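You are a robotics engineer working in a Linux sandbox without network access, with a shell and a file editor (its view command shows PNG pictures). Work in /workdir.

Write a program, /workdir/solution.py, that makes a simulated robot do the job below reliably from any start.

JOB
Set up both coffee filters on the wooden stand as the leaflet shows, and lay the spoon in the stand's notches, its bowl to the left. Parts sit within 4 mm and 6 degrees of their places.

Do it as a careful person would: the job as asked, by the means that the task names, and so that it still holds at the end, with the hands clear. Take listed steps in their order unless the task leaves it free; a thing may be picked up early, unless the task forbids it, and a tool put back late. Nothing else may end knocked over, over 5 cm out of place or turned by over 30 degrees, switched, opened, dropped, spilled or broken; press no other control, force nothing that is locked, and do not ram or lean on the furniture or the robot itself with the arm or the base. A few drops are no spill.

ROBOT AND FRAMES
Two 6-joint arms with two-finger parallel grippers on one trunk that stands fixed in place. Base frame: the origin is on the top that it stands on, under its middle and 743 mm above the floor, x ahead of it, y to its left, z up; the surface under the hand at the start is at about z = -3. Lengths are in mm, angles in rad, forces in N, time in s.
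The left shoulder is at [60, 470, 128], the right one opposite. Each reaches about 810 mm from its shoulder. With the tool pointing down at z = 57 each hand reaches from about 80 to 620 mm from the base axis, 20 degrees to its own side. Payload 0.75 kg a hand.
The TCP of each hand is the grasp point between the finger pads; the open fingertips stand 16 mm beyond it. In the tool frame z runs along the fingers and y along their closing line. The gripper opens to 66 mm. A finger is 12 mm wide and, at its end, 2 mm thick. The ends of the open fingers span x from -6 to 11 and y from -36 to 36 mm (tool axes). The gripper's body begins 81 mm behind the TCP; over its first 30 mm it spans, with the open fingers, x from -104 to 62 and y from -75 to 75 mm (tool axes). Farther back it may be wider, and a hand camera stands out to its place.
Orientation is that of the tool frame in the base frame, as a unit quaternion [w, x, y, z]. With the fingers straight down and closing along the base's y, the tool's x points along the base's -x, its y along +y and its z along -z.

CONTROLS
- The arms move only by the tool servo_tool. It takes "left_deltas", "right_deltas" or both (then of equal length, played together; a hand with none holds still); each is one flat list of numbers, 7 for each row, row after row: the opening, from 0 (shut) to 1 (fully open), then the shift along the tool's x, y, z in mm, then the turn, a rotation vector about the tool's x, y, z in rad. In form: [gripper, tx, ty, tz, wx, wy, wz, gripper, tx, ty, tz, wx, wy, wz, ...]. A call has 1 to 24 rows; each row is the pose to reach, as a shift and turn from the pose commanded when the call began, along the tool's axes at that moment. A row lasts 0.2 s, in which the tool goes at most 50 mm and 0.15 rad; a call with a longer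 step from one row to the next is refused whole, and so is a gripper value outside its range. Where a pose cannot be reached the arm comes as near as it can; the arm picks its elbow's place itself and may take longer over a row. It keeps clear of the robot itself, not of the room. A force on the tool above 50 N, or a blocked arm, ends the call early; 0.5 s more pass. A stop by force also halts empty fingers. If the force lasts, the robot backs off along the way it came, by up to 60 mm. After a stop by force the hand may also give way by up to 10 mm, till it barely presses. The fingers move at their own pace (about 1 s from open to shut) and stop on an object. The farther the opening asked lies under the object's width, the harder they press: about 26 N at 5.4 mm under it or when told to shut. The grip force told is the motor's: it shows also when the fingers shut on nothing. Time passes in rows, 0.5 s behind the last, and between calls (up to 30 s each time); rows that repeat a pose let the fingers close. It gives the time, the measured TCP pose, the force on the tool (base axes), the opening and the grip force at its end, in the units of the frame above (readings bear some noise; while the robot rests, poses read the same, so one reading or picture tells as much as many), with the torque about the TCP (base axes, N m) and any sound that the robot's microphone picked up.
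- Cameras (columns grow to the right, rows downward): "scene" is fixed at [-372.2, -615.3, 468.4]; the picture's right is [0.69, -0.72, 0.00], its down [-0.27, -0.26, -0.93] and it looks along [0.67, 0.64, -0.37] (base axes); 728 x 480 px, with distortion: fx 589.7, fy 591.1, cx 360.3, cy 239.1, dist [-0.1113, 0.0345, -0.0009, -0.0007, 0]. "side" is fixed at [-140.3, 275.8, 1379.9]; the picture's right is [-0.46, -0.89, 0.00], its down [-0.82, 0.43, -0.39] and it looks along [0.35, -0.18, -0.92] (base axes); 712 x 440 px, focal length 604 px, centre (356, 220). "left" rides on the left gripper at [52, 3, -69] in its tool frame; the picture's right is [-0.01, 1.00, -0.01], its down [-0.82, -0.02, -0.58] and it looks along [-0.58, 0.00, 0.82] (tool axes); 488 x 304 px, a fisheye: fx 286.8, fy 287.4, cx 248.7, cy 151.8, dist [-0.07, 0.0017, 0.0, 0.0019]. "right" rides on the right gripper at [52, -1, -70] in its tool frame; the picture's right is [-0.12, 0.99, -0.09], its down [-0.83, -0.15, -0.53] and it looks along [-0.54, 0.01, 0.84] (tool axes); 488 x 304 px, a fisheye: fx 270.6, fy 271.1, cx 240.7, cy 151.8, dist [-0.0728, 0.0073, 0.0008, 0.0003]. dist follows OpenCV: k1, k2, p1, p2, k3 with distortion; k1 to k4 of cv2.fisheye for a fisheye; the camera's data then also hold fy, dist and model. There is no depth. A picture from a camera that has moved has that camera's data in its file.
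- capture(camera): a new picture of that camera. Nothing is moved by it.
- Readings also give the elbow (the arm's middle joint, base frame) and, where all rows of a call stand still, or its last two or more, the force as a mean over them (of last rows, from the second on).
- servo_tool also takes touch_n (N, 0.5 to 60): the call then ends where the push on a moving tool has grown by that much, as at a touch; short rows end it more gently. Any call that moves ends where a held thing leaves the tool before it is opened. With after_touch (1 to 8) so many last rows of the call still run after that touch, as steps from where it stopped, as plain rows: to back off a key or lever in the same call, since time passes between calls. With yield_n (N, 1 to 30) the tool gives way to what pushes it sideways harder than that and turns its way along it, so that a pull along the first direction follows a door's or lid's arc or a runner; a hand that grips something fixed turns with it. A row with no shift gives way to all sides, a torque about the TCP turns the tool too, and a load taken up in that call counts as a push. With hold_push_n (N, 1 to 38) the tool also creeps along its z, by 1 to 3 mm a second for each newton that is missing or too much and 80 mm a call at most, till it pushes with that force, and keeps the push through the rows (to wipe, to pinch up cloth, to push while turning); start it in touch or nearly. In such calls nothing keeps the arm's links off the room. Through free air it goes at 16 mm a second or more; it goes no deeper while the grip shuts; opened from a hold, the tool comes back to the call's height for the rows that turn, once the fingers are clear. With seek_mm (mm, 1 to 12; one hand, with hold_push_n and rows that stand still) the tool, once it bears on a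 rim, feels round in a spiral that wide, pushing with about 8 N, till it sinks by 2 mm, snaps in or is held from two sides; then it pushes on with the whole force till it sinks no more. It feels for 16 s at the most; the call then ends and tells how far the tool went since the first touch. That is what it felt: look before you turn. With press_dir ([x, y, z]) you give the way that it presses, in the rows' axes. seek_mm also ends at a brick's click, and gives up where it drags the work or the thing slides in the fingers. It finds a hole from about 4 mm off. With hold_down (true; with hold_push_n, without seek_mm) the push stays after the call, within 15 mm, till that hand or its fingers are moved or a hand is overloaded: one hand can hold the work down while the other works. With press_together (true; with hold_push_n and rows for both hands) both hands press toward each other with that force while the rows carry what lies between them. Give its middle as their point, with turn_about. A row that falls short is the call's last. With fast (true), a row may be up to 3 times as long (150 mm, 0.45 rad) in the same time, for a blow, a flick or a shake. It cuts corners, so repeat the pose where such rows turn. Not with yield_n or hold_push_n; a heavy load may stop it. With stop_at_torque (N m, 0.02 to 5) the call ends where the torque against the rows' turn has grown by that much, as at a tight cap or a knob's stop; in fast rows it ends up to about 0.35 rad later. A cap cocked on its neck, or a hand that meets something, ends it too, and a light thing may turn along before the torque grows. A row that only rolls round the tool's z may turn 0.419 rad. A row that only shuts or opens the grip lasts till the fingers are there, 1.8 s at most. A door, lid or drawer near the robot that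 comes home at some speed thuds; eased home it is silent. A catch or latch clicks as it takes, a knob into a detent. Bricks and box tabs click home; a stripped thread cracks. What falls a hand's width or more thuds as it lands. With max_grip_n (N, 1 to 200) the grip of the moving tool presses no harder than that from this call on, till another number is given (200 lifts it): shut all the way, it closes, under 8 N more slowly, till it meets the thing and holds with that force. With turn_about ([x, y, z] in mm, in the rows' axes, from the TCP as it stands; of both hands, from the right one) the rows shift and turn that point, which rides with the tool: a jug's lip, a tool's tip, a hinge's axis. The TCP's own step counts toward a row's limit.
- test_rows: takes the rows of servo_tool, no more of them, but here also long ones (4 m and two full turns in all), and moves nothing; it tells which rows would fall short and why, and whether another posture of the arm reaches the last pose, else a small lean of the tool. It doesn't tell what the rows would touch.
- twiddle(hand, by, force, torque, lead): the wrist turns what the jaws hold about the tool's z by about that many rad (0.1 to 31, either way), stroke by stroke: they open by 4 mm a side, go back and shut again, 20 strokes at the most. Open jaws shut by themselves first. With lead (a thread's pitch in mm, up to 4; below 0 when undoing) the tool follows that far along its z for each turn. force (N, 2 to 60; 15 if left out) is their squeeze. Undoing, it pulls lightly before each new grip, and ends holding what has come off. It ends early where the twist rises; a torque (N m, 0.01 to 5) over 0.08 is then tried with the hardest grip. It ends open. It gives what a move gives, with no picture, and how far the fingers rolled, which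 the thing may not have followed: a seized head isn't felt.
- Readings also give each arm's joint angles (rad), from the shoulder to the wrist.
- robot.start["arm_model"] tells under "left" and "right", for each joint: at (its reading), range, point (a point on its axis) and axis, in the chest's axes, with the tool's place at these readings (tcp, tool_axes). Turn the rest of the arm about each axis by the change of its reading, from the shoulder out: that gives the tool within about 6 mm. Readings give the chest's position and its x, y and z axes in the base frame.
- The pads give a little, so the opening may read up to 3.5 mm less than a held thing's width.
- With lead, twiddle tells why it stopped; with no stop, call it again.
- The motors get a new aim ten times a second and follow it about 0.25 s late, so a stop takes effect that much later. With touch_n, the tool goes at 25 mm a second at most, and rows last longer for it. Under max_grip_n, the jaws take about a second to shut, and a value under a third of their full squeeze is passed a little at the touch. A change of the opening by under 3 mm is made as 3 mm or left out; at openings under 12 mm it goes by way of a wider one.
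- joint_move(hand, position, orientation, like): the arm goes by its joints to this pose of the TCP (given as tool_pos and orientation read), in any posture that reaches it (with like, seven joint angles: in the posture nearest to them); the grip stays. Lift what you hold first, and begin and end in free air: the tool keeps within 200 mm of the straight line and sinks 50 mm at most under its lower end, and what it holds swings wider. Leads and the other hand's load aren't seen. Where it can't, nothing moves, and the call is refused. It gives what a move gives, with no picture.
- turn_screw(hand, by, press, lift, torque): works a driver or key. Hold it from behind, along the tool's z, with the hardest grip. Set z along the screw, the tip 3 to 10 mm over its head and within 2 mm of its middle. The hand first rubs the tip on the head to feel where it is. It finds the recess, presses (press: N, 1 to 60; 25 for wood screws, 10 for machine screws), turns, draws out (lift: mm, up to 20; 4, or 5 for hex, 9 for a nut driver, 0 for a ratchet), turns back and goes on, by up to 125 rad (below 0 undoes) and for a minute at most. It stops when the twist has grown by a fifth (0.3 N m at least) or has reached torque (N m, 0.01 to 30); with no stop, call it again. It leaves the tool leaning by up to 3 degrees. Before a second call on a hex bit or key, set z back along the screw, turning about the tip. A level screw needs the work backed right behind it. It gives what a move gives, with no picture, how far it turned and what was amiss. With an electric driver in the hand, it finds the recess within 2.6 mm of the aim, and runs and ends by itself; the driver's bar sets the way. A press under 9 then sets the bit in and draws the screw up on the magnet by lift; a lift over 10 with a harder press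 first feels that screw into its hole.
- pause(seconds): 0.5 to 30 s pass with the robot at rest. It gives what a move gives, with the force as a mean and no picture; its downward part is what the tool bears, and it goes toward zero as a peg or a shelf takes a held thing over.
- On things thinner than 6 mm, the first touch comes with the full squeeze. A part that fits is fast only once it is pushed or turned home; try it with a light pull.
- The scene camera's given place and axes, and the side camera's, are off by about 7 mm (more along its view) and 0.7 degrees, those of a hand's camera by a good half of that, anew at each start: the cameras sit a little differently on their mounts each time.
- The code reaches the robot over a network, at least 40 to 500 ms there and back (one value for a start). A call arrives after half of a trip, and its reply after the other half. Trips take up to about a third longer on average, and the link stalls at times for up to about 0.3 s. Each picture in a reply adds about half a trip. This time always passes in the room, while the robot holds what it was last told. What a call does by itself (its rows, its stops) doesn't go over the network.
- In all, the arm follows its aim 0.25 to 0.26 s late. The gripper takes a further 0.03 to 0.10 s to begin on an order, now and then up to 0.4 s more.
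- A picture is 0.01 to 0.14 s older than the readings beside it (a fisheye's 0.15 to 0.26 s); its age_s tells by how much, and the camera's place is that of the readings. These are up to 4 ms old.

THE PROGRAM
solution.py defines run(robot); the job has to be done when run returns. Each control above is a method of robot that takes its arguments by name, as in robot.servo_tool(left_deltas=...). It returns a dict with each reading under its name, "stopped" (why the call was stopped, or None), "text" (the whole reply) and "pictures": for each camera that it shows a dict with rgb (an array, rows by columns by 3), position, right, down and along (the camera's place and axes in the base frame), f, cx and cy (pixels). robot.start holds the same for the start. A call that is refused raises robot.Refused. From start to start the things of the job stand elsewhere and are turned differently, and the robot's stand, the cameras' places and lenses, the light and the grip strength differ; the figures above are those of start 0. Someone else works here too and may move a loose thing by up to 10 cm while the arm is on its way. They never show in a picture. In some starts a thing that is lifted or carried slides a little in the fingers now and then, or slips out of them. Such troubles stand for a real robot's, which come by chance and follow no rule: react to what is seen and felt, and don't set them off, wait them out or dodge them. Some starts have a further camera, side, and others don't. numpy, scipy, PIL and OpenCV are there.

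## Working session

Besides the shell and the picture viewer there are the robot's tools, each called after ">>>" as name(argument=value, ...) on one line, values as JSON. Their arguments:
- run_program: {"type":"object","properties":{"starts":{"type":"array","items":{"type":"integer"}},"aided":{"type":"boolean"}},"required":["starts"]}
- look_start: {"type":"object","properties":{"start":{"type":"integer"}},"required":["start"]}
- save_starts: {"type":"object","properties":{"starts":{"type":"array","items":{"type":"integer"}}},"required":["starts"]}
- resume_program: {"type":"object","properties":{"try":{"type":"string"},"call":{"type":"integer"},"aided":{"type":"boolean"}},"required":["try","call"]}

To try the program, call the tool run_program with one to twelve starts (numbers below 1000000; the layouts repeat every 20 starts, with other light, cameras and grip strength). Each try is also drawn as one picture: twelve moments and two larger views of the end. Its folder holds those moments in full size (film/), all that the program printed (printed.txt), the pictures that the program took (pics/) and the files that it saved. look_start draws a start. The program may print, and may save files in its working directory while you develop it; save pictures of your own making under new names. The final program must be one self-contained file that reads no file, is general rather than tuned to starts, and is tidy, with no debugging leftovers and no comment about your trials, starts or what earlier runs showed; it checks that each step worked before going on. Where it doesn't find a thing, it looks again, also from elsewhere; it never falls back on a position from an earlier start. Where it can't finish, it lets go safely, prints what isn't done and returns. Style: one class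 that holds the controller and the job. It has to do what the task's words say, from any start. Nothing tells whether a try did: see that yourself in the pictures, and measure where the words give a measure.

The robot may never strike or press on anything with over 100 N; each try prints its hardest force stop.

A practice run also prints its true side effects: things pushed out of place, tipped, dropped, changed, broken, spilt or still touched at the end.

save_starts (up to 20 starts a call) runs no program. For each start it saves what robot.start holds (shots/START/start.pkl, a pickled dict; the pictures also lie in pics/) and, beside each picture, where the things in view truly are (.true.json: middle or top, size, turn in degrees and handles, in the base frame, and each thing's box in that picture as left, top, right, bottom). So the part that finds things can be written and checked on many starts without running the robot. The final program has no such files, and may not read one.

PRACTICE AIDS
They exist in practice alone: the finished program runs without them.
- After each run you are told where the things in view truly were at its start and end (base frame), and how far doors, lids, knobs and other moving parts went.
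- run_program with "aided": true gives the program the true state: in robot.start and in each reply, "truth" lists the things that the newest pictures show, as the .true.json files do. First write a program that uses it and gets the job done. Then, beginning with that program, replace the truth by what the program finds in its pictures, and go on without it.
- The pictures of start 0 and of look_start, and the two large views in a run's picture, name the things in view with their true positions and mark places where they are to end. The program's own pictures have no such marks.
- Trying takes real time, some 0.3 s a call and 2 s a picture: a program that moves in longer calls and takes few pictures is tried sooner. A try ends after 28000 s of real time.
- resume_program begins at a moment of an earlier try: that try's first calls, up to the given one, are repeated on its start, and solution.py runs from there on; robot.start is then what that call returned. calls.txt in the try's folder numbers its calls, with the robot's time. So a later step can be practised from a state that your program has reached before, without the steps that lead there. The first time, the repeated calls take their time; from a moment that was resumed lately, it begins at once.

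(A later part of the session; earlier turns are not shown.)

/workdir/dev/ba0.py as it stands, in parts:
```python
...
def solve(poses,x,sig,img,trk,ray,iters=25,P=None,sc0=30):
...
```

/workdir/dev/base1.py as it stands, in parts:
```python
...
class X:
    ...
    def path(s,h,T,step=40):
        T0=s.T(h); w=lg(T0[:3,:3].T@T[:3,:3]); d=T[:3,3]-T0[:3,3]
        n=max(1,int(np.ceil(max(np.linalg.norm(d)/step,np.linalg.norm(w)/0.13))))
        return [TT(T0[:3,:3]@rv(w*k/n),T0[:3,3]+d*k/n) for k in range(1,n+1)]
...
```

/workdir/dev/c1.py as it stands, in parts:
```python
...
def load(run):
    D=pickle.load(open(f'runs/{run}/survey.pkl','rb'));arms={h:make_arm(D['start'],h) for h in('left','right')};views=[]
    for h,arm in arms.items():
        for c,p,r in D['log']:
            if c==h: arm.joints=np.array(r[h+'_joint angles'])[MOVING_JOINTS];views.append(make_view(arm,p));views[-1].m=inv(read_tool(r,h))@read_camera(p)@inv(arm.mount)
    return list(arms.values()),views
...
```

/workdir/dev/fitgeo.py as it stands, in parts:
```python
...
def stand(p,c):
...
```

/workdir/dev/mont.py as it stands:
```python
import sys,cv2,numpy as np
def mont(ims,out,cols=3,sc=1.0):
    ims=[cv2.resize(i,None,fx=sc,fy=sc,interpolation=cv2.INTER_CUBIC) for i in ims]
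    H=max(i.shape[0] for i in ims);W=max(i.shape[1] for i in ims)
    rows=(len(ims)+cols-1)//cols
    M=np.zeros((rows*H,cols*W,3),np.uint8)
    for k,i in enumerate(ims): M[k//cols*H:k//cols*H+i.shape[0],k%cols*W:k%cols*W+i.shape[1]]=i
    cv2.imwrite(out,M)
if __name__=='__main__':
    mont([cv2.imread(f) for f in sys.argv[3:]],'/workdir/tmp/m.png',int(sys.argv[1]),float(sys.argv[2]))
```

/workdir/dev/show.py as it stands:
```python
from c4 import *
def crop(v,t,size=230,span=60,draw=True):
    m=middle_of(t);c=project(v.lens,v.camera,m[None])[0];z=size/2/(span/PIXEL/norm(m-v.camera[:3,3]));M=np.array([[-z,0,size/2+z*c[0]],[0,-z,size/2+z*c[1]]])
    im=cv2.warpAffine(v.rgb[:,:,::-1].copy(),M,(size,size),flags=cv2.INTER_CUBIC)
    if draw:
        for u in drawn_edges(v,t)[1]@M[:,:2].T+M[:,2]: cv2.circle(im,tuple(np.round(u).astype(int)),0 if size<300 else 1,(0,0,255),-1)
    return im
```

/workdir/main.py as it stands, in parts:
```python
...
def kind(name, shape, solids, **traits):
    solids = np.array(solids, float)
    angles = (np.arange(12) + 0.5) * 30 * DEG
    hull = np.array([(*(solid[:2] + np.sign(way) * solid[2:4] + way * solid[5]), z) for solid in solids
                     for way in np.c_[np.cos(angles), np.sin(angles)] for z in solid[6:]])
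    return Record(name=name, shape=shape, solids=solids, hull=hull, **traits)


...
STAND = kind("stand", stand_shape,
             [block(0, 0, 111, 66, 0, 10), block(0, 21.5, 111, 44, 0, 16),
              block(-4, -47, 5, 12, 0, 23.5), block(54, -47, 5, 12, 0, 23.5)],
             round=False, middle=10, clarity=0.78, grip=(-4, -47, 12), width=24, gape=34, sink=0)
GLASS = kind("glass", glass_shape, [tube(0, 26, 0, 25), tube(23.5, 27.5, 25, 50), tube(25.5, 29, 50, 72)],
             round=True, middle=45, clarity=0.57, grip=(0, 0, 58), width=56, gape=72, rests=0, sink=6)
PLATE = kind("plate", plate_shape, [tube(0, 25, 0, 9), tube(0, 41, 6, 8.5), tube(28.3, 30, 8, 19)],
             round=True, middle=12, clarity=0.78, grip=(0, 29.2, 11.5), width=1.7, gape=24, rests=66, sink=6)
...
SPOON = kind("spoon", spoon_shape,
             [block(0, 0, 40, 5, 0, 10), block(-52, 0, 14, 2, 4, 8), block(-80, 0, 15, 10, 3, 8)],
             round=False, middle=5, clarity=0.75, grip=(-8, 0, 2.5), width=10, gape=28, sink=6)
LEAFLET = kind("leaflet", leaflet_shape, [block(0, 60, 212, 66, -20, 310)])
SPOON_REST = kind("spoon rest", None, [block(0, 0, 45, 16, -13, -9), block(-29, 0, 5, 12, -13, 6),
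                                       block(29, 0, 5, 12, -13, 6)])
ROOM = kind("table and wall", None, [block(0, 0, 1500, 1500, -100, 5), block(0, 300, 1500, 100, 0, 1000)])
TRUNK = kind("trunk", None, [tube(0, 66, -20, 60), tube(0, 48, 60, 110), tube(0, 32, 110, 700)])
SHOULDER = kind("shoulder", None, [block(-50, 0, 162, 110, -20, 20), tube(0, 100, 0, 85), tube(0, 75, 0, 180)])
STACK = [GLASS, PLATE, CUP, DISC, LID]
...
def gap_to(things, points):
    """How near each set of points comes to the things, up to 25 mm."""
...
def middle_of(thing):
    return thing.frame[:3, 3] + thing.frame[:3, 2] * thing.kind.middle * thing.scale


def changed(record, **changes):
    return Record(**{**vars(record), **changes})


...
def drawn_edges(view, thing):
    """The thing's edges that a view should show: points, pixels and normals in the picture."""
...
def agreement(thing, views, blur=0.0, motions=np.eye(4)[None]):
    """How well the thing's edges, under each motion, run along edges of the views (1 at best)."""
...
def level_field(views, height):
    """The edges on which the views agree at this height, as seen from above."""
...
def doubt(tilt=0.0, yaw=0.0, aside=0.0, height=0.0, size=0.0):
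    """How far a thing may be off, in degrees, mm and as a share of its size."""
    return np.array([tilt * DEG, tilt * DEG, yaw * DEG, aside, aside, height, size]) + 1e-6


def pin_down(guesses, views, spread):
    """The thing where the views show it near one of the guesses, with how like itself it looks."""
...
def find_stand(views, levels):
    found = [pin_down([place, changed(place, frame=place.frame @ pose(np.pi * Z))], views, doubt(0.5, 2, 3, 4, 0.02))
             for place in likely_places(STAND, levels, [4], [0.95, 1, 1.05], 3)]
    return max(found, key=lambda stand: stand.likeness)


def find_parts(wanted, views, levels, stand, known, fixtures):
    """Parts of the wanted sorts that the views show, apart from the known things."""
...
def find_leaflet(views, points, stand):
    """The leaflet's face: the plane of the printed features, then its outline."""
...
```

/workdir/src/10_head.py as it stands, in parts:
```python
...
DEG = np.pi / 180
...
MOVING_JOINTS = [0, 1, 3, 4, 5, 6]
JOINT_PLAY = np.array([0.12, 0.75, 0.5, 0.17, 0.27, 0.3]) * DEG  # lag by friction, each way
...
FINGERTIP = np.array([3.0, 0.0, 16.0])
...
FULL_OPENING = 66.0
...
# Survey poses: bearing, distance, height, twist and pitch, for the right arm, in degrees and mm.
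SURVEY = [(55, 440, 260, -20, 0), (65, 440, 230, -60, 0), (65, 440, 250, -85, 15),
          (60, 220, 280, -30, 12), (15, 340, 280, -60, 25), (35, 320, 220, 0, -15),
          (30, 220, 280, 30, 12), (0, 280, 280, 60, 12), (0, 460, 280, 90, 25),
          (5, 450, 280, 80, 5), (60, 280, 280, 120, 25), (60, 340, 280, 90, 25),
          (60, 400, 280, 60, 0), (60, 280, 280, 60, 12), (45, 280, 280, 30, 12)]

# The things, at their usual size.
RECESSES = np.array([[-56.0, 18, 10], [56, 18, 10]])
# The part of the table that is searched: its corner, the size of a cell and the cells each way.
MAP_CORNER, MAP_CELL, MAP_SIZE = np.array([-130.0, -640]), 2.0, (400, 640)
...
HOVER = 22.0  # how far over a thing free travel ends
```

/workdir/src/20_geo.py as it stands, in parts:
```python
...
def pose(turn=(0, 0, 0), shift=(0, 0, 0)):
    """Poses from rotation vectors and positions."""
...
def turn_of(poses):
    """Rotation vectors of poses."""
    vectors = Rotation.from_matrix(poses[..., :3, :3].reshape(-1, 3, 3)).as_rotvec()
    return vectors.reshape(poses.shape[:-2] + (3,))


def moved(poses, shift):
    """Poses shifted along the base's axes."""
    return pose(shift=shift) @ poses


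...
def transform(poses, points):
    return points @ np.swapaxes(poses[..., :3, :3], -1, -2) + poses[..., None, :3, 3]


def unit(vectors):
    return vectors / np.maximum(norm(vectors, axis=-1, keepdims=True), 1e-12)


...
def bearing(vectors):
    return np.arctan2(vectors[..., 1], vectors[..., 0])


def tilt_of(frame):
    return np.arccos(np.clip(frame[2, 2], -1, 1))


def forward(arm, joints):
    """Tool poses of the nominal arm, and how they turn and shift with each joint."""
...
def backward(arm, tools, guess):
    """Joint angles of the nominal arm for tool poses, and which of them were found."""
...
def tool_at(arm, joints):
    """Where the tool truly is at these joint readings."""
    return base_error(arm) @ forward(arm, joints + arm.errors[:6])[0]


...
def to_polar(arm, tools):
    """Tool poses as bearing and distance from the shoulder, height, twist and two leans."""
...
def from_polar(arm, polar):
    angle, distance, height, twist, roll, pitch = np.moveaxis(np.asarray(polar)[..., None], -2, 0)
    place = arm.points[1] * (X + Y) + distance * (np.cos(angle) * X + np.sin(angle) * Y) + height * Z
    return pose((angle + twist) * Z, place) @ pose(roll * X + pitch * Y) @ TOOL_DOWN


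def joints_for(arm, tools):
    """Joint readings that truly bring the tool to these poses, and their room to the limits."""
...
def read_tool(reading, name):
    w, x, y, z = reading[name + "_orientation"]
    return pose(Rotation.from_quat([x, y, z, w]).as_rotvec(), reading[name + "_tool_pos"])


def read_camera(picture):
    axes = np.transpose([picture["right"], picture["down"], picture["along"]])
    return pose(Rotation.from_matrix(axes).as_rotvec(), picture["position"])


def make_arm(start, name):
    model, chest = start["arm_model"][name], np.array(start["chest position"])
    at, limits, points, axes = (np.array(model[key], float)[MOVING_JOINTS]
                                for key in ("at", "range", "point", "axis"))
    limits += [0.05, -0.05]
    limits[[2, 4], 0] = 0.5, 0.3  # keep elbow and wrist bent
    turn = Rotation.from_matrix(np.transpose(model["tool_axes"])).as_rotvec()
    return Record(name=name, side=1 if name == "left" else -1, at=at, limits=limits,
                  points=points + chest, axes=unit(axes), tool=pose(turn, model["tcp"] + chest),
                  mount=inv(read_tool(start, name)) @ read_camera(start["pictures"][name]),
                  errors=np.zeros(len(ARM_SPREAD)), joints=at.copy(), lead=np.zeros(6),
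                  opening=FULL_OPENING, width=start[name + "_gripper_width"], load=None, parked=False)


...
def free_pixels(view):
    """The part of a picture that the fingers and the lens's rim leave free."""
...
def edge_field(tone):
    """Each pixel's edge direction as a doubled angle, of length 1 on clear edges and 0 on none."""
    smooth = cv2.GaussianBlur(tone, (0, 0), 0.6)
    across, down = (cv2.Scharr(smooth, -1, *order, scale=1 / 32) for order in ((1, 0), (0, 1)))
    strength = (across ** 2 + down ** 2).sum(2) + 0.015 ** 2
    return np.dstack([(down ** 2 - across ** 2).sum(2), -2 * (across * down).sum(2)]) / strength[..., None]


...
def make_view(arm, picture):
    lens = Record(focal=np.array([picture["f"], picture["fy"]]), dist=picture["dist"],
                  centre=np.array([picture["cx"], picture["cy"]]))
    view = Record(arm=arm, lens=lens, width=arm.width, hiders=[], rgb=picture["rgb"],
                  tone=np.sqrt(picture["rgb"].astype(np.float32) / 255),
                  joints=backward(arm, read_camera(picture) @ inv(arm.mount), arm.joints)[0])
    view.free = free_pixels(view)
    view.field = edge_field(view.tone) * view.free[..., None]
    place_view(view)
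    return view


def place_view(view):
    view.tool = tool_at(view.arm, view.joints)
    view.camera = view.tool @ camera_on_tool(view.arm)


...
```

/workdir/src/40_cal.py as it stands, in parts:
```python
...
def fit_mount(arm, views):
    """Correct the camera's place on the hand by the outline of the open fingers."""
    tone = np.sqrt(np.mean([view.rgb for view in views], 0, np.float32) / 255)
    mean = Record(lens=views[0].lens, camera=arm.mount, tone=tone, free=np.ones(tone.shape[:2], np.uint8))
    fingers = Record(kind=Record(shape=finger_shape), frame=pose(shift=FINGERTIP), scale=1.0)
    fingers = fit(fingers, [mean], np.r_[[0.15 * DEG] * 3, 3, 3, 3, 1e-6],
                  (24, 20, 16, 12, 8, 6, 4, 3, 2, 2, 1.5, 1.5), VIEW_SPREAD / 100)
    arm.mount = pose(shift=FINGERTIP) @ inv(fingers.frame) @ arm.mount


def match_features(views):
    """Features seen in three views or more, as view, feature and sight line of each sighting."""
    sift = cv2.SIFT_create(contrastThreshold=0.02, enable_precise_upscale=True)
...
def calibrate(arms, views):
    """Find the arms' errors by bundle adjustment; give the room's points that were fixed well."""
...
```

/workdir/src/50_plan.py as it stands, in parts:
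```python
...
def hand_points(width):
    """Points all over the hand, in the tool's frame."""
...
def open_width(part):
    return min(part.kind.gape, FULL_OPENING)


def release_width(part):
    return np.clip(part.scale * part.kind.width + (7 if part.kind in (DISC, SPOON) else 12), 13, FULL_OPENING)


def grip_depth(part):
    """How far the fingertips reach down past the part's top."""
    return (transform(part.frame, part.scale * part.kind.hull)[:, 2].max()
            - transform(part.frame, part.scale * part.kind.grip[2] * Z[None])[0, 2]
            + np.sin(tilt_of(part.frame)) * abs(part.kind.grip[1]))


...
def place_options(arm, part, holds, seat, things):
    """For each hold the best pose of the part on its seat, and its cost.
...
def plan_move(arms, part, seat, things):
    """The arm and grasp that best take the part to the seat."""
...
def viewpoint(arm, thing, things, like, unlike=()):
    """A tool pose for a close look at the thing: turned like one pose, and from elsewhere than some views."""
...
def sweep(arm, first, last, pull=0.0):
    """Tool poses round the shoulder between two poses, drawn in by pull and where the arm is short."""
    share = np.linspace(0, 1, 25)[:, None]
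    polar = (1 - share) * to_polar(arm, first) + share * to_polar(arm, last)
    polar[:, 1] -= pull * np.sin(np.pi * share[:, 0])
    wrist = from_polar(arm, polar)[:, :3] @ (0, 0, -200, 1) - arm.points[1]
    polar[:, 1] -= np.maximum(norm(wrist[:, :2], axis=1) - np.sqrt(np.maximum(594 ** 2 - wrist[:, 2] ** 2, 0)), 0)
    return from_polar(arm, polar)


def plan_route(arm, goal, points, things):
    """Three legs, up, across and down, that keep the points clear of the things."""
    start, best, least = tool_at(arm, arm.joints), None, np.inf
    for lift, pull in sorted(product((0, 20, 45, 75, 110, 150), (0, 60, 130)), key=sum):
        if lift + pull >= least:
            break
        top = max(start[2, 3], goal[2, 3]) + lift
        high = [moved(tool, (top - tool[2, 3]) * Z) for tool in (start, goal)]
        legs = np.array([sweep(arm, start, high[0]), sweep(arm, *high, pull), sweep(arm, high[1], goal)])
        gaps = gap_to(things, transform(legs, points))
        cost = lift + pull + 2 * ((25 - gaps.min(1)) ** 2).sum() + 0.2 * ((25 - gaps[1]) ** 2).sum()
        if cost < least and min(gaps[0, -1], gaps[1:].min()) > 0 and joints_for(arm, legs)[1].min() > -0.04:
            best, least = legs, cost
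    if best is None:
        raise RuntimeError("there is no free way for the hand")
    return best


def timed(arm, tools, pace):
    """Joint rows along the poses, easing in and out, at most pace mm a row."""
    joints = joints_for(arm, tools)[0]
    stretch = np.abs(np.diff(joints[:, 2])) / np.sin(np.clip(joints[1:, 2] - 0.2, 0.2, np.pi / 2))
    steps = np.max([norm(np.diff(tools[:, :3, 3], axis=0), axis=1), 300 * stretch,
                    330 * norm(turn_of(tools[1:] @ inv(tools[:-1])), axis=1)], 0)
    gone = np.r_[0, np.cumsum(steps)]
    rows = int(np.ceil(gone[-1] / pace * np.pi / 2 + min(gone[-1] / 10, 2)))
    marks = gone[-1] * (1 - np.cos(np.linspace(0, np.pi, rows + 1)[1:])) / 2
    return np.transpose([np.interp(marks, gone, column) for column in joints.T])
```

View /workdir/start0/pics/000_side.png

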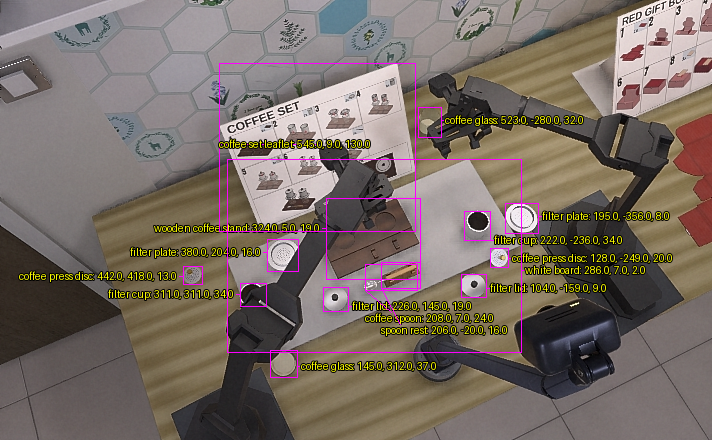

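```bash
cd /workdir && python3 - <<'E'
import re
p='src/10_head.py';s=open(p).read()
a=s.index('SURVEY = [');b=s.index('# The things, at')
s=s[:a]+'''SURVEY = [(55, 440, 260, -20, 0), (65, 440, 230, -60, 0), (65, 440, 250, -85, 15),
          (20, 380, 280, -60, -15), (20, 340, 280, -60, 12), (10, 340, 280, -60, 12),
          (60, 220, 280, -30, 12), (35, 320, 220, 0, -15), (30, 220, 280, 30, 12),
          (0, 280, 280, 60, 12), (80, 220, 280, 120, 25), (60, 280, 280, 120, 25),
          (60, 340, 280, 90, 25), (60, 400, 280, 60, 0), (60, 280, 280, 60, 12), (45, 280, 280, 30, 12)]
PARKING = (0, 280, 280, 30, 0)

'''+s[b:]
open(p,'w').write(s)
p='src/40_cal.py';s=open(p).read()
s=s.replace("tone=tone, free=np.ones(tone.shape[:2], np.uint8))","tone=tone, hiders=[], free=np.ones(tone.shape[:2], np.uint8))")
open(p,'w').write(s)
p='src/20_geo.py';s=open(p).read()
s=s.replace("load=None, parked=False)","load=None, hold=None, parked=False)")
open(p,'w').write(s)
E
cat > src/70_ctl.py <<'E'


class CoffeeSetter:
    """The controller of both arms and the job. A step that fails raises RuntimeError."""

    def __init__(self, robot):
        self.robot = robot
        self.arms = [make_arm(robot.start, name) for name in ("left", "right")]
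        self.fixtures = [Record(kind=TRUNK, frame=np.eye(4), scale=1.0)] + [
            Record(kind=SHOULDER, frame=pose(shift=arm.points[1] * (X + Y)), scale=1.0) for arm in self.arms]
        self.stand, self.parts, self.stacks, self.overview = None, [], ([], []), []

    # ------------------------------------------------------------ moving

    def send(self, arm, steps, **options):
        """Shift the joints' command by each row of steps; tell whether all were played."""
        before, done = arm.joints, np.zeros(6)
        for first in range(0, len(steps), 20):
            chunk = steps[first:first + 20]
            deltas = inv(forward(arm, before + arm.lead + done)[0]) @ forward(arm, before + arm.lead + chunk)[0]
            rows = np.c_[np.full(len(chunk), arm.opening / FULL_OPENING), deltas[:, :3, 3], turn_of(deltas)]
            reply = self.robot.servo_tool(**{arm.name + "_deltas": rows.ravel().tolist()}, **options)
            arm.joints = backward(arm, read_tool(reply, arm.name),
                                  np.array(reply[arm.name + "_joint angles"])[MOVING_JOINTS])[0]
            arm.width, done = reply[arm.name + "_gripper_width"], chunk[-1]
            if reply["stopped"]:
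                arm.lead = np.zeros(6)
                return False
        arm.lead = np.clip(arm.lead + done - (arm.joints - before), -JOINT_PLAY, JOINT_PLAY)
        return True

    def follow(self, arm, path):
        """Run along joint waypoints, leading each joint by its friction."""
        lead, steps = arm.lead, [np.zeros(6)]
        for previous, joints in zip([arm.joints, *path], path):
            lead = np.clip(lead + 3 * (joints - previous), -JOINT_PLAY, JOINT_PLAY)
            steps.append(joints - arm.joints + lead - arm.lead)
        finished = self.send(arm, np.array(steps[1:] + steps[-1:]))
        if finished:
            arm.lead = lead
        return finished

    def travel(self, arm, goal):
        """Move through free air to a tool pose."""
        points, arm.parked = hand_points(max(arm.width, arm.opening)), False
        if arm.load:
            points = np.r_[points, transform(inv(arm.hold), arm.load.scale * arm.load.kind.hull)]
        for _ in range(3):
            legs = plan_route(arm, goal, points, self.things(arm.load))
            if self.follow(arm, np.vstack([timed(arm, leg, 25 if arm.load else 40) for leg in legs])):
                return
            if arm.load:
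                self.check_hold(arm)
        raise RuntimeError(f"the {arm.name} arm is held up")

    def creep(self, arm, point, target, within=0.65):
        """Bring a point of the tool to the target, in shifts so small that friction cannot throw it off."""
        for _ in range(45):
            error = target - transform(tool_at(arm, arm.joints), point[None])[0]
            if norm(error[:2]) < within and abs(error[2]) < 1.5:
                return
            shift = np.r_[0.7 * error[:2] / max(1, norm(error[:2]) / 1.2), np.clip(error[2], -2.5, 2.5)]
            jacobian = forward(arm, arm.joints + arm.errors[:6])[1]
            step = np.linalg.solve(jacobian, np.r_[0, 0, 0, shift])
            step[[1, 2, 4]] /= max(1, abs(jacobian[5, 2:] @ step[2:]) / 2.5)
            self.send(arm, np.tile(step, (2, 1)))
        raise RuntimeError(f"the {arm.name} hand does not get to its place")

    def heave(self, arm, rise):
        """Raise or lower the tool by the shoulder alone, while friction holds the other joints."""
        turn = rise / forward(arm, arm.joints)[1][5, 1]
        steps = np.tile(-arm.lead, (int(abs(rise) / 3) + 2, 1))
        steps[:, 1] += np.sign(turn) * JOINT_PLAY[1] + turn * np.minimum(np.linspace(0, 1.2, len(steps)), 1)
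        self.send(arm, steps)

    def grip(self, arm, opening):
        arm.opening = opening
        self.send(arm, np.zeros((3, 6)), max_grip_n=18)

    def station(self, arm, angle, distance, height, twist, pitch):
        mirror = -arm.side * DEG
        return from_polar(arm, [angle * mirror, distance, height, twist * mirror, 0, pitch * DEG])

    def make_way(self, working=None):
        """Park the arms, but for the working one."""
        for arm in self.arms:
            if arm is not working and not arm.parked:
                self.travel(arm, self.station(arm, *PARKING))
                arm.parked = True

    # ------------------------------------------------------------ seeing

    def things(self, without=None):
        return [thing for thing in [self.stand] + self.parts + self.fixtures if thing and thing is not without]

    def look(self, arm):
        self.send(arm, np.zeros((3, 6)))
        return make_view(arm, self.robot.capture(camera=arm.name)["pictures"][arm.name])

    def look_from(self, arm, tool):
        self.make_way(arm)
        arm.opening = FULL_OPENING
        self.travel(arm, tool)
        return self.look(arm)

    def look_at(self, arm, thing, like=None, unlike=()):
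        like = tool_at(arm, arm.joints) if like is None else like
        return self.look_from(arm, viewpoint(arm, thing, self.things(thing), like, unlike))

    def measure(self, thing, views, spread, guesses=None):
        """The thing as the views show it, behind the things that may hide it."""
        hiders = [other for other in [self.stand] + self.parts if other is not thing and other.kind is not GLASS]
        return pin_down(guesses or [thing], [changed(view, hiders=hiders) for view in views], spread)

    def survey(self):
        """Photograph the table, calibrate the arms and find everything."""
        for arm in self.arms:
            drawn_in = to_polar(arm, tool_at(arm, arm.joints))
            drawn_in[1:3] = PARKING[1:3]
            self.travel(arm, from_polar(arm, drawn_in))
        for arm in self.arms:
            views = [self.look_from(arm, self.station(arm, *station)) for station in SURVEY]
            fit_mount(arm, views)
            self.overview += views
        points = calibrate(self.arms, self.overview)
        levels = cache(lambda height: level_field(self.overview, height))
        self.stand = find_stand(self.overview, levels)
        leaflet = find_leaflet(self.overview, points, self.stand)
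        room = pose(bearing(leaflet.frame[:3, 0]) * Z, leaflet.frame[:3, 3])
        self.fixtures += [leaflet, Record(kind=ROOM, frame=room, scale=1.0)]
        self.parts = find_parts(2 * STACK + [SPOON], self.overview, levels, self.stand, [], self.fixtures)
        self.fixtures += [changed(part, kind=SPOON_REST) for part in self.parts if part.kind is SPOON]

    def confirm(self, part, views):
        """Make sure that a part is still where it was, and sharpen its place."""
        seen = self.measure(part, views, doubt(3, 0 if part.kind.round else 3, 3, 1))
        if agreement(seen, views[-1:])[0] < 0.6 * part.kind.clarity:
            raise RuntimeError(f"the {part.kind.name} is not where it was")
        part.frame = seen.frame

    def check_hold(self, arm):
        """See how the load lies in the fingers."""
        part, view = arm.load, self.look(arm)
        part.frame = view.tool @ inv(arm.hold)
        seen = self.measure(part, [view], doubt(3, 0 if part.kind.round else 3, 2, 2))
        if seen.likeness < 0.6:
            raise RuntimeError(f"the {part.kind.name} is not in the fingers")
        part.frame, arm.hold = seen.frame, inv(seen.frame) @ view.tool

    # ------------------------------------------------------------ handling

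    def pick(self, arm, part, hold, views):
        """Take the part and lift it."""
        arm.opening = open_width(part)
        self.travel(arm, moved(part.frame @ hold, (grip_depth(part) + HOVER) * Z))
        self.confirm(part, views + [self.look(arm)])
        target = transform(part.frame @ hold, FINGERTIP[None])[0]
        self.creep(arm, FINGERTIP, target + (grip_depth(part) + 4) * Z)
        self.creep(arm, FINGERTIP, target, 1.0)
        self.grip(arm, 0)
        if abs(arm.width + 1.5 - part.scale * part.kind.width) > 4.5:
            self.let_go(arm, part)
            raise RuntimeError(f"the fingers missed the {part.kind.name}")
        arm.load, arm.hold = part, inv(part.frame) @ tool_at(arm, arm.joints)
        self.heave(arm, 20)
        self.check_hold(arm)

    def place(self, arm, seat):
        """Set the load down on its seat."""
        part = arm.load
        for _ in range(3):
            frames, costs = place_options(arm, part, arm.hold[None], seat, self.things(part))
            if np.isinf(costs[0]):
                raise RuntimeError(f"the {part.kind.name} cannot be set down as it is held")
            self.travel(arm, moved(frames[0] @ arm.hold, (part.kind.sink + HOVER) * Z))
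            self.check_hold(arm)
            if norm(np.cross(part.frame[:3, 2], frames[0, :3, 2])) < 2 * DEG:
                break
        for height in sorted({part.kind.sink + 4, min(part.kind.sink, 10) + 4}, reverse=True):
            self.creep(arm, inv(arm.hold)[:3, 3], gate(arm, frames[0, :3, 3], height, part.kind.sink))
        foot = (tool_at(arm, arm.joints) @ inv(arm.hold))[2, 3]
        self.heave(arm, frames[0, 2, 3] - foot - 4)
        self.check_hold(arm)
        self.let_go(arm, part)

    def let_go(self, arm, part):
        """Open the fingers and draw them up off the part."""
        self.send(arm, np.tile(-2 * JOINT_PLAY * np.eye(6)[1], (2, 1)))
        arm.load = None
        self.grip(arm, release_width(part))
        self.heave(arm, grip_depth(part) + 12)

    # ------------------------------------------------------------ the job

    def seat(self, side):
        """Where the next part of a filter goes."""
        stack, scale = self.stacks[side], self.stand.scale
        height = sum(sort.rests for sort in STACK[:len(stack) + 1])
        seat = self.stand.frame @ pose(shift=scale * (RECESSES[side] + height * Z))
        if stack:
            aside = (middle_of(stack[-1]) - seat[:3, 3]) * (X + Y)
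            seat = moved(seat, aside - unit(aside) * min(norm(aside), 0.4))
        return seat

    def set_up(self, part, seat):
        """Bring a part to its seat and see that it sits there."""
        plan = plan_move(self.arms, part, seat, self.things(part))
        if np.isinf(plan.cost):
            raise RuntimeError(f"no grasp brings the {part.kind.name} to its place")
        views = [self.look_at(plan.arm, part, part.frame @ plan.hold)]
        self.confirm(part, views)
        self.pick(plan.arm, part, plan.hold, views)
        self.place(plan.arm, seat)
        self.confirm(part, [self.look_at(plan.arm, part)])

    def work(self):
        for sort in STACK:
            parts = sorted((part for part in self.parts if part.kind is sort), key=lambda part: -part.frame[1, 3])
            for side, part in enumerate(parts):
                self.set_up(part, self.seat(side))
                self.stacks[side].append(part)
        spoon = next(part for part in self.parts if part.kind is SPOON)
        self.set_up(spoon, self.stand.frame @ pose(shift=self.stand.scale * NOTCHES))
        self.make_way()


def run(robot):
    setter = CoffeeSetter(robot)
    setter.survey()
    setter.work()
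E
cat >> src/50_plan.py <<'E'


def gate(arm, place, height, sink):
    """The point at that height from which a swing of the shoulder alone enters a seat in its middle."""
    outward = (place - arm.points[1]) * (X + Y)
    rise = place[2] - arm.points[1, 2] + np.array([height, min(0.7 * sink, height / 2)])
    return place + height * Z + outward * np.diff(rise ** 2) / (2 * outward @ outward) * (height < 20)
E
python3 - <<'E'
p='/workdir/src/10_head.py';s=open(p).read()
s=s.replace("# The part of the table","NOTCHES = np.array([25, -47, 17.5])\n# The part of the table")
open(p,'w').write(s)
p='/workdir/src/20_geo.py';s=open(p).read()
s=s.replace('''    view.free = free_pixels(view)
    view.field = edge_field(view.tone) * view.free[..., None]
    place_view(view)
    return view
''','''    mask_view(view)
    place_view(view)
    return view


def mask_view(view):
    view.free = free_pixels(view)
    view.field = edge_field(view.tone) * view.free[..., None]
''')
open(p,'w').write(s)
p='/workdir/src/40_cal.py';s=open(p).read()
s=s.replace('''inv(fingers.frame) @ arm.mount
''','''inv(fingers.frame) @ arm.mount
    for view in views:
        mask_view(view)
        place_view(view)
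''')
open(p,'w').write(s)
E
cat > dev/log.py <<'E'


# ---- dev hook: logs to log.txt, measurements to meas.pkl
import pickle, time, traceback
np.set_printoptions(precision=1, suppress=True, linewidth=170)
_L=[];_M=[];_S=dict(calls=0,clock=0,truth=None,pics=0,last=None);_T=[]
def _log(*a): _L.append(f"{_S['calls']:4d} "+' '.join(str(x) for x in a))
def _thing(t): return dict(kind=t.kind.name,frame=t.frame.copy(),scale=t.scale,likeness=getattr(t,'likeness',None))
class _Robot:
    def __init__(s,r): s.r=r; s.start=r.start; s.Refused=r.Refused
    def capture(s,camera):
        r=s.r.capture(camera=camera);_S['calls']+=1;_S['pics']+=1;_S['truth']=r.get('truth');return r
    def servo_tool(s,**k):
        r=s.r.servo_tool(**k);_S['calls']+=1;_S['clock']=r['clock'];_S['last']=r
        n='left' if 'left_deltas' in k else 'right'
        _T.append((_S['calls'],n,len(k[n+'_deltas'])//7,r[n+'_tool_pos'],r[n+'_joint angles'],r[n+'_ft_force'],r[n+'_gripper_width'],r[n+'_grip_force']))
        if r['stopped']: _log('  STOP',r['stopped'],r[n+'_ft_force'],r[n+'_gripper_width'])
        for key in r:
            if 'sound' in key or 'heard' in key: _log('  SOUND',key,r[key])
        return r
def _wrap(name,after=None,before=None):
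    f=getattr(CoffeeSetter,name,None)
    if f is None: return
    def g(self,*a,**k):
        n=_S['calls'];b=before(self,*a,**k) if before else None
        try: r=f(self,*a,**k)
        except RuntimeError as e:
            if not hasattr(e,'seen'): e.seen=1;_log('  FAIL',name,e)
            raise
        if after: after(self,r,_S['calls']-n,b,*a,**k)
        return r
    setattr(CoffeeSetter,name,g)
_V=[]
def _a_look(self,v,n,b,arm):
    v.id=len(_V);v.call=_S['calls'];v.truth=_S['truth'];_V.append(Record(view=v if not self.stand else changed(v,tone=None,field=None,free=None)))
def _a_meas(self,r,n,b,thing,views,spread,guesses=None):
    _M.append(dict(prior=_thing(thing),seen=_thing(r),views=[v.id for v in views],spread=spread,held=views[-1].arm.load is thing,others=[_thing(t) for t in [self.stand]+self.parts if t is not thing]))
    _log('  meas',thing.kind.name,[v.id for v in views],f"like {r.likeness:.2f} d",middle_of(r)-middle_of(thing),f"tilt {tilt_of(thing.frame)/DEG:.1f}>{tilt_of(r.frame)/DEG:.1f}")
_wrap('look',_a_look);_wrap('measure',_a_meas)
_wrap('creep',lambda self,r,n,b,arm,point,target,*a,**k:_log('  creep',n,'from',b,'to',target-transform(tool_at(arm,arm.joints),point[None])[0],f'j3 {arm.joints[2]/DEG:.0f}'),
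      lambda self,arm,point,target,*a,**k:target-transform(tool_at(arm,arm.joints),point[None])[0])
_wrap('heave',lambda self,r,n,b,arm,rise:_log(f'  heave {rise:.1f} went',(tool_at(arm,arm.joints)-b)[:3,3],_S['last'][arm.name+'_ft_force']),lambda self,arm,rise:tool_at(arm,arm.joints))
_wrap('grip',lambda self,r,n,b,arm,o,*a,**k:_log(f'  grip {o:.0f} -> {arm.width}',_S['last'][arm.name+'_grip_force'],(tool_at(arm,arm.joints)-b)[:3,3]),lambda self,arm,*a,**k:tool_at(arm,arm.joints))
_wrap('pick',None,lambda self,arm,part,hold,*a:_log('PICK',part.kind.name,arm.name,part.frame[:3,3],f'tilt {tilt_of(part.frame)/DEG:.0f} polar',to_polar(arm,part.frame@hold)/[DEG,1,1,DEG,DEG,DEG]))
_wrap('place',lambda self,r,n,b,arm,seat,*a:_log('  placed off',b.frame[:3,3]-seat[:3,3],'polar',to_polar(arm,tool_at(arm,arm.joints))/[DEG,1,1,DEG,DEG,DEG]),lambda self,arm,*a:arm.load)
_wrap('set_up',lambda self,r,n,b,part,*a:_log('DONE',part.kind.name,(inv(self.stand.frame)@part.frame)[:3,3]/self.stand.scale,f'tilt {tilt_of(part.frame)/DEG:.1f} calls {n}'))
_wrap('survey',lambda self,r,n,b:_log('SURVEY stand',self.stand.frame[:3,3],f'{bearing(self.stand.frame[:3,0])/DEG:.0f} s {self.stand.scale:.3f} like {self.stand.likeness:.2f}',' '.join(f'{p.kind.name[:2]}{p.likeness:.2f}' for p in self.parts)))
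_C=[];_wrap('__init__',lambda self,*a:_C.append(self))
_run=run
def run(robot):
    t0=time.time()
    try: _run(_Robot(robot))
    except Exception: _log(traceback.format_exc());print(traceback.format_exc()[-600:])
    end=robot.capture(camera='scene').get('truth') if 'truth' in robot.start else None
    print(f"calls {_S['calls']} pics {_S['pics']} clock {_S['clock']:.0f} real {time.time()-t0:.0f} cpu {time.process_time():.0f}")
    open('log.txt','w').write('\n'.join(_L)+'\n');c=_C[0]
    views=[dict(arm=v.arm.name,lens=v.lens,width=v.width,rgb=cv2.imencode('.png',v.rgb)[1],joints=v.joints,call=v.call,truth=v.truth) for v in (w.view for w in _V)]
    pickle.dump(dict(arms=[changed(a,load=None) for a in c.arms],views=views,meas=_M,trace=_T,start=robot.start.get('truth'),end=end,things=[_thing(t) for t in c.things()],
                     mounts=[make_arm(robot.start,a.name).mount for a in c.arms]),open('meas.pkl','wb'))
E
./mk dev/log.py; cd dev; python3 design.py; df -h /workdir | tail -1
```

```text
/dev/vda        252G  2.9G   79G   4% /Traceback (most recent call last):
  File "/workdir/dev/design.py", line 2, in <module>
    arms,views,P=pickle.load(open(f'tmp/009_start0.pkl','rb'));arm=arms[1];v=views[20];arm.errors[:]=0
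                             ~~~~^^^^^^^^^^^^^^^^^^^^^^^^^^^^
FileNotFoundError: [Errno 2] No such file or directory: 'tmp/009_start0.pkl'
```

```bash
cd /workdir && python3 dev/design.py
```

```text
[]
[0.89 1.67 2.37 3.93] [2. 3. 4. 6.]
[25.0, 25.0, 25.0, 25.0, 25.0, 25.0, 25.0, 25.0, 25.0, 25.0, 25.0, 25.0, 25.0, 25.0, 25.0]
```

>>> run_program(starts=[0], aided=true)

```text
start 0: the program ran to its end; ended at 392 s after 210 calls; force stops 0; side effects: none; picture: runs/018_start0/film.png
truly, at the start (base frame, mm): wooden coffee stand middle [324.0, 5.0, 19.0], turned -93.0 degrees; coffee glass middle [145.0, 312.0, 37.0], turned -16.0 degrees; filter plate middle [380.0, 204.0, 16.0], turned 145.0 degrees; filter cup middle [311.0, 311.0, 34.0], turned 113.0 degrees; coffee press disc middle [442.0, 418.0, 13.0], turned -1.0 degrees; filter lid middle [226.0, 145.0, 19.0], turned -26.0 degrees; coffee glass middle [523.0, -280.0, 32.0], turned -49.0 degrees; filter plate middle [195.0, -356.0, 8.0], turned -16.0 degrees; filter cup middle [222.0, -236.0, 34.0], turned -4.0 degrees; coffee press disc middle [128.0, -249.0, 20.0], turned 174.0 degrees; filter lid middle [104.0, -159.0, 9.0], turned -45.0 degrees; coffee spoon middle [208.0, 7.0, 24.0], turned -94.0 degrees; white board middle [286.0, 7.0, 2.0], turned -93.0 degrees; spoon rest middle [206.0, -20.0, 16.0], turned -94.0 degrees; coffee set leaflet middle [545.0, 9.0, 130.0], turned -95.0 degrees
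truly, at the end (base frame, mm): wooden coffee stand middle [324.0, 5.0, 19.0], turned -93.0 degrees; coffee glass middle [344.0, 59.0, 52.0], turned -93.0 degrees; filter plate middle [380.0, 204.0, 16.0], turned 145.0 degrees; filter cup middle [311.0, 311.0, 34.0], turned 113.0 degrees; coffee press disc middle [442.0, 418.0, 13.0], turned -1.0 degrees; filter lid middle [226.0, 145.0, 19.0], turned -26.0 degrees; coffee glass middle [338.0, -52.0, 52.0], turned 69.0 degrees; filter plate middle [195.0, -356.0, 8.0], turned -16.0 degrees; filter cup middle [222.0, -236.0, 34.0], turned -4.0 degrees; coffee press disc middle [128.0, -249.0, 20.0], turned 174.0 degrees; filter lid middle [104.0, -159.0, 9.0], turned -45.0 degrees; coffee spoon middle [208.0, 7.0, 24.0], turned -94.0 degrees; light switch rocker middle [701.0, 504.0, 500.0], turned to 7.0 degrees (shut -7.0, open 7.0)
truly, parts that move: light switch rocker turns from -7 (shut) to 7 (open) degrees: 7 at the start, 7 to 7 on the way, 7 at the end
^^^^^^^^^^^^^^^^^^^
  File "solution.py", line 1049, in look_at
    return self.look_from(arm, viewpoint(arm, thing, self.things(thing), like, unlike))
           ~~~~~~~~~~~~~~^^^^^^^^^^^^^^^^^^^^^^^^^^^^^^^^^^^^^^^^^^^^^^^^^^^^^^^^^^^^^^
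  File "solution.py", line 1044, in look_from
    self.travel(arm, tool)
    ~~~~~~~~~~~^^^^^^^^^^^
  File "solution.py", line 990, in travel
    legs = plan_route(arm, goal, points, self.things(arm.load))
  File "solution.py", line 921, in plan_route
    raise RuntimeError("there is no free way for the hand")
RuntimeError: there is no free way for the hand

calls 209 pics 44 clock 392 real 278 cpu 49
```

```bash
cd /workdir && grep -v '^ *File\|^    ' runs/018_start0/log.txt | head -50
```

```text
 108 SURVEY stand [317.1   7.8   5.9] -93 s 0.981 like 1.04 li1.10 pl1.09 pl1.05 sp1.02 pr1.01 li1.01 pr1.00 cu0.98 cu0.96 gl1.07 gl1.05
 113   meas glass [32] like 1.26 d [ 1.1 -3.6 -1.4] tilt 13.5>13.3
 113 PICK glass left [145.9 309.7  -0.9] tilt 13 polar [-65.6 177.6  70.9  37.    5.7  -5.1]
 116   meas glass [32, 33] like 0.99 d [1.4 1.1 1.8] tilt 13.3>13.1
 122   creep 6 from [  2.    1.3 -15.7] to [-0.  -0.6 -0.8] j3 144
 132   creep 10 from [ -0.   -0.6 -24.5] to [-0.4 -0.4 -0.1] j3 147
 133   grip 0 -> 55.8 15.5 [ 0.4 -0.5 -0.2]
 134   heave 20.0 went [ 2.6 -5.8 21.1] [3.1, -3.7, -3.7]
 136   meas glass [34] like 1.01 d [-2.4  1.9 -1.5] tilt 16.9>17.1
 141   meas glass [35] like 1.36 d [0.  0.1 0.1] tilt 1.2>1.2
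 146   creep 5 from [  0.9  -2.3 -11.9] to [-0.3 -0.1 -0.9] j3 63
 147   heave -14.9 went [ -0.3   0.2 -10.9] [-9.7, 14.7, 3.6]
 149   meas glass [36] like 1.47 d [-0.  -0.  -0.1] tilt 2.2>2.2
 151   grip 66 -> 66.0 0.1 [0. 0. 0.]
 152   heave 26.8 went [ 1.5 -2.1 25.2] [7.6, -11.8, -1.4]
 152   placed off [-2.3 -2.9  0.6] polar [-56.5 504.1 113.8 -50.7   0.3   5.7]
 155   meas glass [37] like 1.51 d [-2.5  2.  -0.2] tilt 2.2>0.1
 155 DONE glass [-53.9  14.6  10.3] tilt 0.1 calls 47
 163   meas glass [38] like 1.22 d [-1.4 -2.   1. ] tilt 0.3>0.0
 163 PICK glass right [ 515.5 -279.6   -2.5] tilt 0 polar [ 22.3 494.1  70.4 -82.6  -0.    0. ]
 166   meas glass [38, 39] like 0.88 d [0.4 0.2 1.3] tilt 0.0>0.2
 172   creep 6 from [  0.   -0.2 -15.7] to [ 0.1 -0.1 -0.9] j3 74
 179   creep 7 from [  0.1  -0.1 -18.7] to [-0.2  0.1 -1.2] j3 76
 180   grip 0 -> 56.1 16.1 [ 0.2 -0.4 -1.5]
 181   heave 20.0 went [ 1.  -0.6 11.6] [2.4, 1.5, -9.7]
 183   meas glass [40] like 0.95 d [-0.2  1.  -2.4] tilt 0.8>0.9
 190   meas glass [41] like 1.08 d [ 0.   0.1 -0.5] tilt 1.4>1.4
 198   creep 8 from [ -3.    2.8 -21.2] to [0.1 0.4 0.7] j3 68
 199   heave -13.3 went [  0.3  -1.4 -10. ] [-7.7, -13.2, 5.8]
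 201   meas glass [42] like 1.30 d [-0.2  0.3  0.7] tilt 1.7>0.8
 203   grip 66 -> 66.0 0.1 [-0.1  0.1  0. ]
 204   heave 26.1 went [-0.9  0.6 19.8] [8.7, 13.2, -1.2]
 204   placed off [1.4 0.3 2.1] polar [ 57.4 506.5 110.4  -0.7  -0.9  -0.9]
 207   meas glass [43] like 1.38 d [ 0.5  0.  -0.2] tilt 0.8>0.2
 207 DONE glass [55.  19.8 12. ] tilt 0.2 calls 52
 209   FAIL set_up there is no free way for the hand
 209 Traceback (most recent call last):
RuntimeError: there is no free way for the hand
```

```bash
cd /workdir && python3 - <<'E'
p='/workdir/src/20_geo.py';s=open(p).read()
s=s.replace('''    return Record(name=name, side''','''    mount = inv(read_tool(start, name)) @ read_camera(start["pictures"][name])
    return Record(name=name, side''')
s=s.replace('''mount=inv(read_tool(start, name)) @ read_camera(start["pictures"][name]),''','''told_mount=mount, mount=mount,''')
s=s.replace("read_camera(picture) @ inv(arm.mount)","read_camera(picture) @ inv(arm.told_mount)")
open(p,'w').write(s)
E
./mk dev/log.py
cat > dev/r.py <<'E'
import sys,pickle,glob,time,json
sys.path.insert(0,'/workdir');sys.path.insert(0,'/workdir/dev')
from main import *
import main
from mont import mont
np.set_printoptions(precision=1,suppress=True,linewidth=170)
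KINDS={k.name:k for k in STACK+[SPOON,STAND,LEAFLET,SPOON_REST,ROOM,TRUNK,SHOULDER]}
NAME={'stand':'wooden coffee stand','glass':'coffee glass','plate':'filter plate','cup':'filter cup','press disc':'coffee press disc','lid':'filter lid','spoon':'coffee spoon'}
CEN={'stand':(0,0,12),'glass':(0,0,36),'plate':(0,0,9.5),'cup':(0,0,28),'press disc':(0,0,16),'lid':(0,0,12.5),'spoon':(-27.5,0,5)}
def centre(t): return transform(t.frame,np.array([CEN[t.kind.name]])*t.scale)[0]
def thing(d): return Record(**{**d,'kind':KINDS[d['kind']]})
def folder(n): return glob.glob(f'/workdir/runs/{int(n):03d}_*')[0] if str(n).isdigit() else '/workdir/runs/'+'{:03d}_start{}'.format(*map(int,n.split('_')))
def load(n):
    D=Record(**pickle.load(open(folder(n)+'/meas.pkl','rb')));D.things=[thing(t) for t in D.things];return D
def view(D,i):
    d=D.views[i];rgb=cv2.imdecode(d['rgb'],1)
    v=Record(**{**d,'arm':next(a for a in D.arms if a.name==d['arm']),'rgb':rgb,'hiders':[],'tone':np.sqrt(rgb.astype(np.float32)/255),'id':i});mask_view(v);place_view(v);return v
def over(v,ts=(),z=2,label=''):
    im=cv2.resize(v.rgb[:,:,::-1],None,fx=z,fy=z,interpolation=cv2.INTER_CUBIC)
    for t,c in zip(ts,[(0,255,0),(0,0,255),(255,0,0)]*9):
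        for p in drawn_edges(v,t)[1]: cv2.circle(im,tuple(np.int32(((p+.5)*z-.5)*16)),int(8*z*.8),c,-1,cv2.LINE_AA,4)
    cv2.putText(im,f'{v.id} {label}',(3,14),0,.5,(0,255,255),1);return im
def meas(D,k):
    m=D.meas[k];hid=[thing(t) for t in m['others'] if t['kind']!='glass']
    return thing(m['prior']),thing(m['seen']),[changed(view(D,i),hiders=hid) for i in m['views']]
if __name__=='__main__':
    # r.py RUN zoom cols view ids...: overlays of the last measurement that ends with each view
    D=load(sys.argv[1]);ims=[]
    for i in map(int,sys.argv[4:]):
        ks=[k for k,m in enumerate(D.meas) if m['views'][-1]==i]
        if ks: p,s,vs=meas(D,ks[-1]);ims.append(over(vs[-1],[s],float(sys.argv[2]),f'{s.likeness:.2f}'))
        else: ims.append(over(view(D,i),[],float(sys.argv[2])))
    mont(ims,'/workdir/tmp/m.png',int(sys.argv[3]))
E
python3 - <<'E'
import sys;sys.path.insert(0,'dev')
from r import *
D=load(18);arm=D.arms[0];pl=[t for t in D.things if t.kind is PLATE and t.frame[1,3]>0][0];oth=[t for t in D.things if t is not pl]
st=D.things[0];seat=st.frame@pose(shift=st.scale*(RECESSES[0]+66*Z))
t0=time.time();plan=plan_move(D.arms,pl,seat,oth);print(plan.cost,to_polar(arm,pl.frame@plan.hold)/[DEG,1,1,DEG,DEG,DEG],time.time()-t0)
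t0=time.time();g=viewpoint(arm,pl,oth,pl.frame@plan.hold);print(to_polar(arm,g)/[DEG,1,1,DEG,DEG,DEG],time.time()-t0)
start=tool_at(arm,arm.joints);print(to_polar(arm,start)/[DEG,1,1,DEG,DEG,DEG],arm.limits.T/DEG)
for z in (0,50,100,150): 
    q,room=joints_for(arm,moved(g,z*Z));print(q/DEG,room)
for t in D.things[-5:]:print(t.kind.name,t.frame[:3,3])
E
python3 dev/r.py 18 1 3 32 33 34 35 36 37
```

```text
0.29725283990471607 [-43.2 391.3  31.3 -46.7  -2.    7. ] 1.8812878131866455
[-41.4 424.5  94.2 -33.6   0.   24. ] 0.5820703506469727
[  0.5 275.7 279.4 -30.3  -1.5  -0.9] [[-172.1 -101.1   28.6 -172.1   17.2 -172.1]
 [ 172.1   67.1  175.1  172.1  123.1  172.1]]
[ 45.5  30.4  74.6  -6.8  93.8 -27.4] 0.5116530181956433
[ 45.5  28.3  68.4  -7.1 102.  -29.1] 0.36918085737838235
[ 45.5  27.8  59.7  -7.8 111.  -31.1] 0.2112320742796403
[ 45.5  29.7  46.9  -9.1 121.6 -33.9] 0.026208546022219892
shoulder [ 60. 470.   0.]
shoulder [  60. -470.    0.]
leaflet [439.6  21.5  -3.6]
table and wall [439.6  21.5  -3.6]
spoon rest [199.1 -17.3  18.5]
```

View /workdir/tmp/m.png

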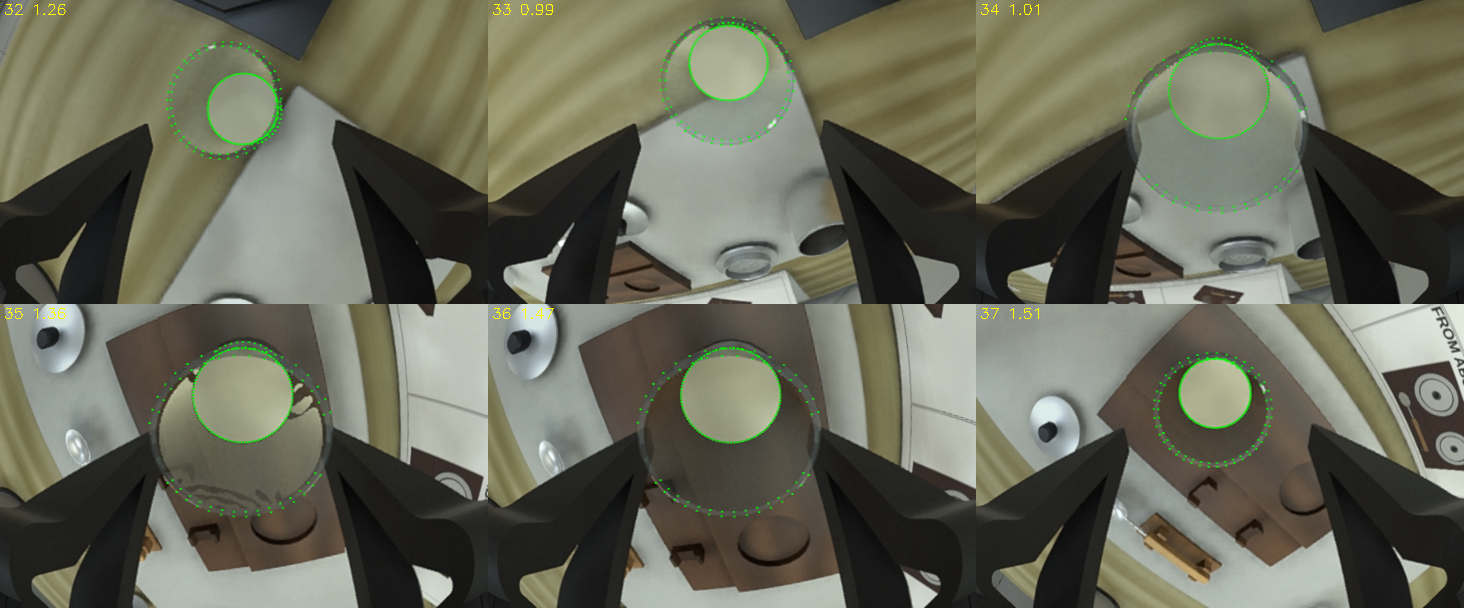

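```bash
cd /workdir && python3 - <<'E'
p='/workdir/src/50_plan.py';s=open(p).read()
s=s.replace('''"""Tool poses round the shoulder between two poses, drawn''','''"""Joint angles round the shoulder between two tool poses, drawn''')
s=s.replace('''    return from_polar(arm, polar)


def plan_route''','''    return np.clip(joints_for(arm, from_polar(arm, polar))[0], *arm.limits.T)


def plan_route''')
s=s.replace("gaps = gap_to(things, transform(legs, points))","gaps = gap_to(things, transform(tool_at(arm, legs), points))")
s=s.replace("and joints_for(arm, legs)[1].min() > -0.04:","and np.abs(np.diff(legs, axis=1)).max() < 0.5:")
s=s.replace('''def timed(arm, tools, pace):
    """Joint rows along the poses, easing in and out, at most pace mm a row."""
    joints = joints_for(arm, tools)[0]
''','''def timed(arm, joints, pace):
    """Rows along a leg, easing in and out, at most pace mm a row."""
    tools = tool_at(arm, joints)
''')
open(p,'w').write(s)
E
./mk dev/log.py
```

```text
(no output)
```

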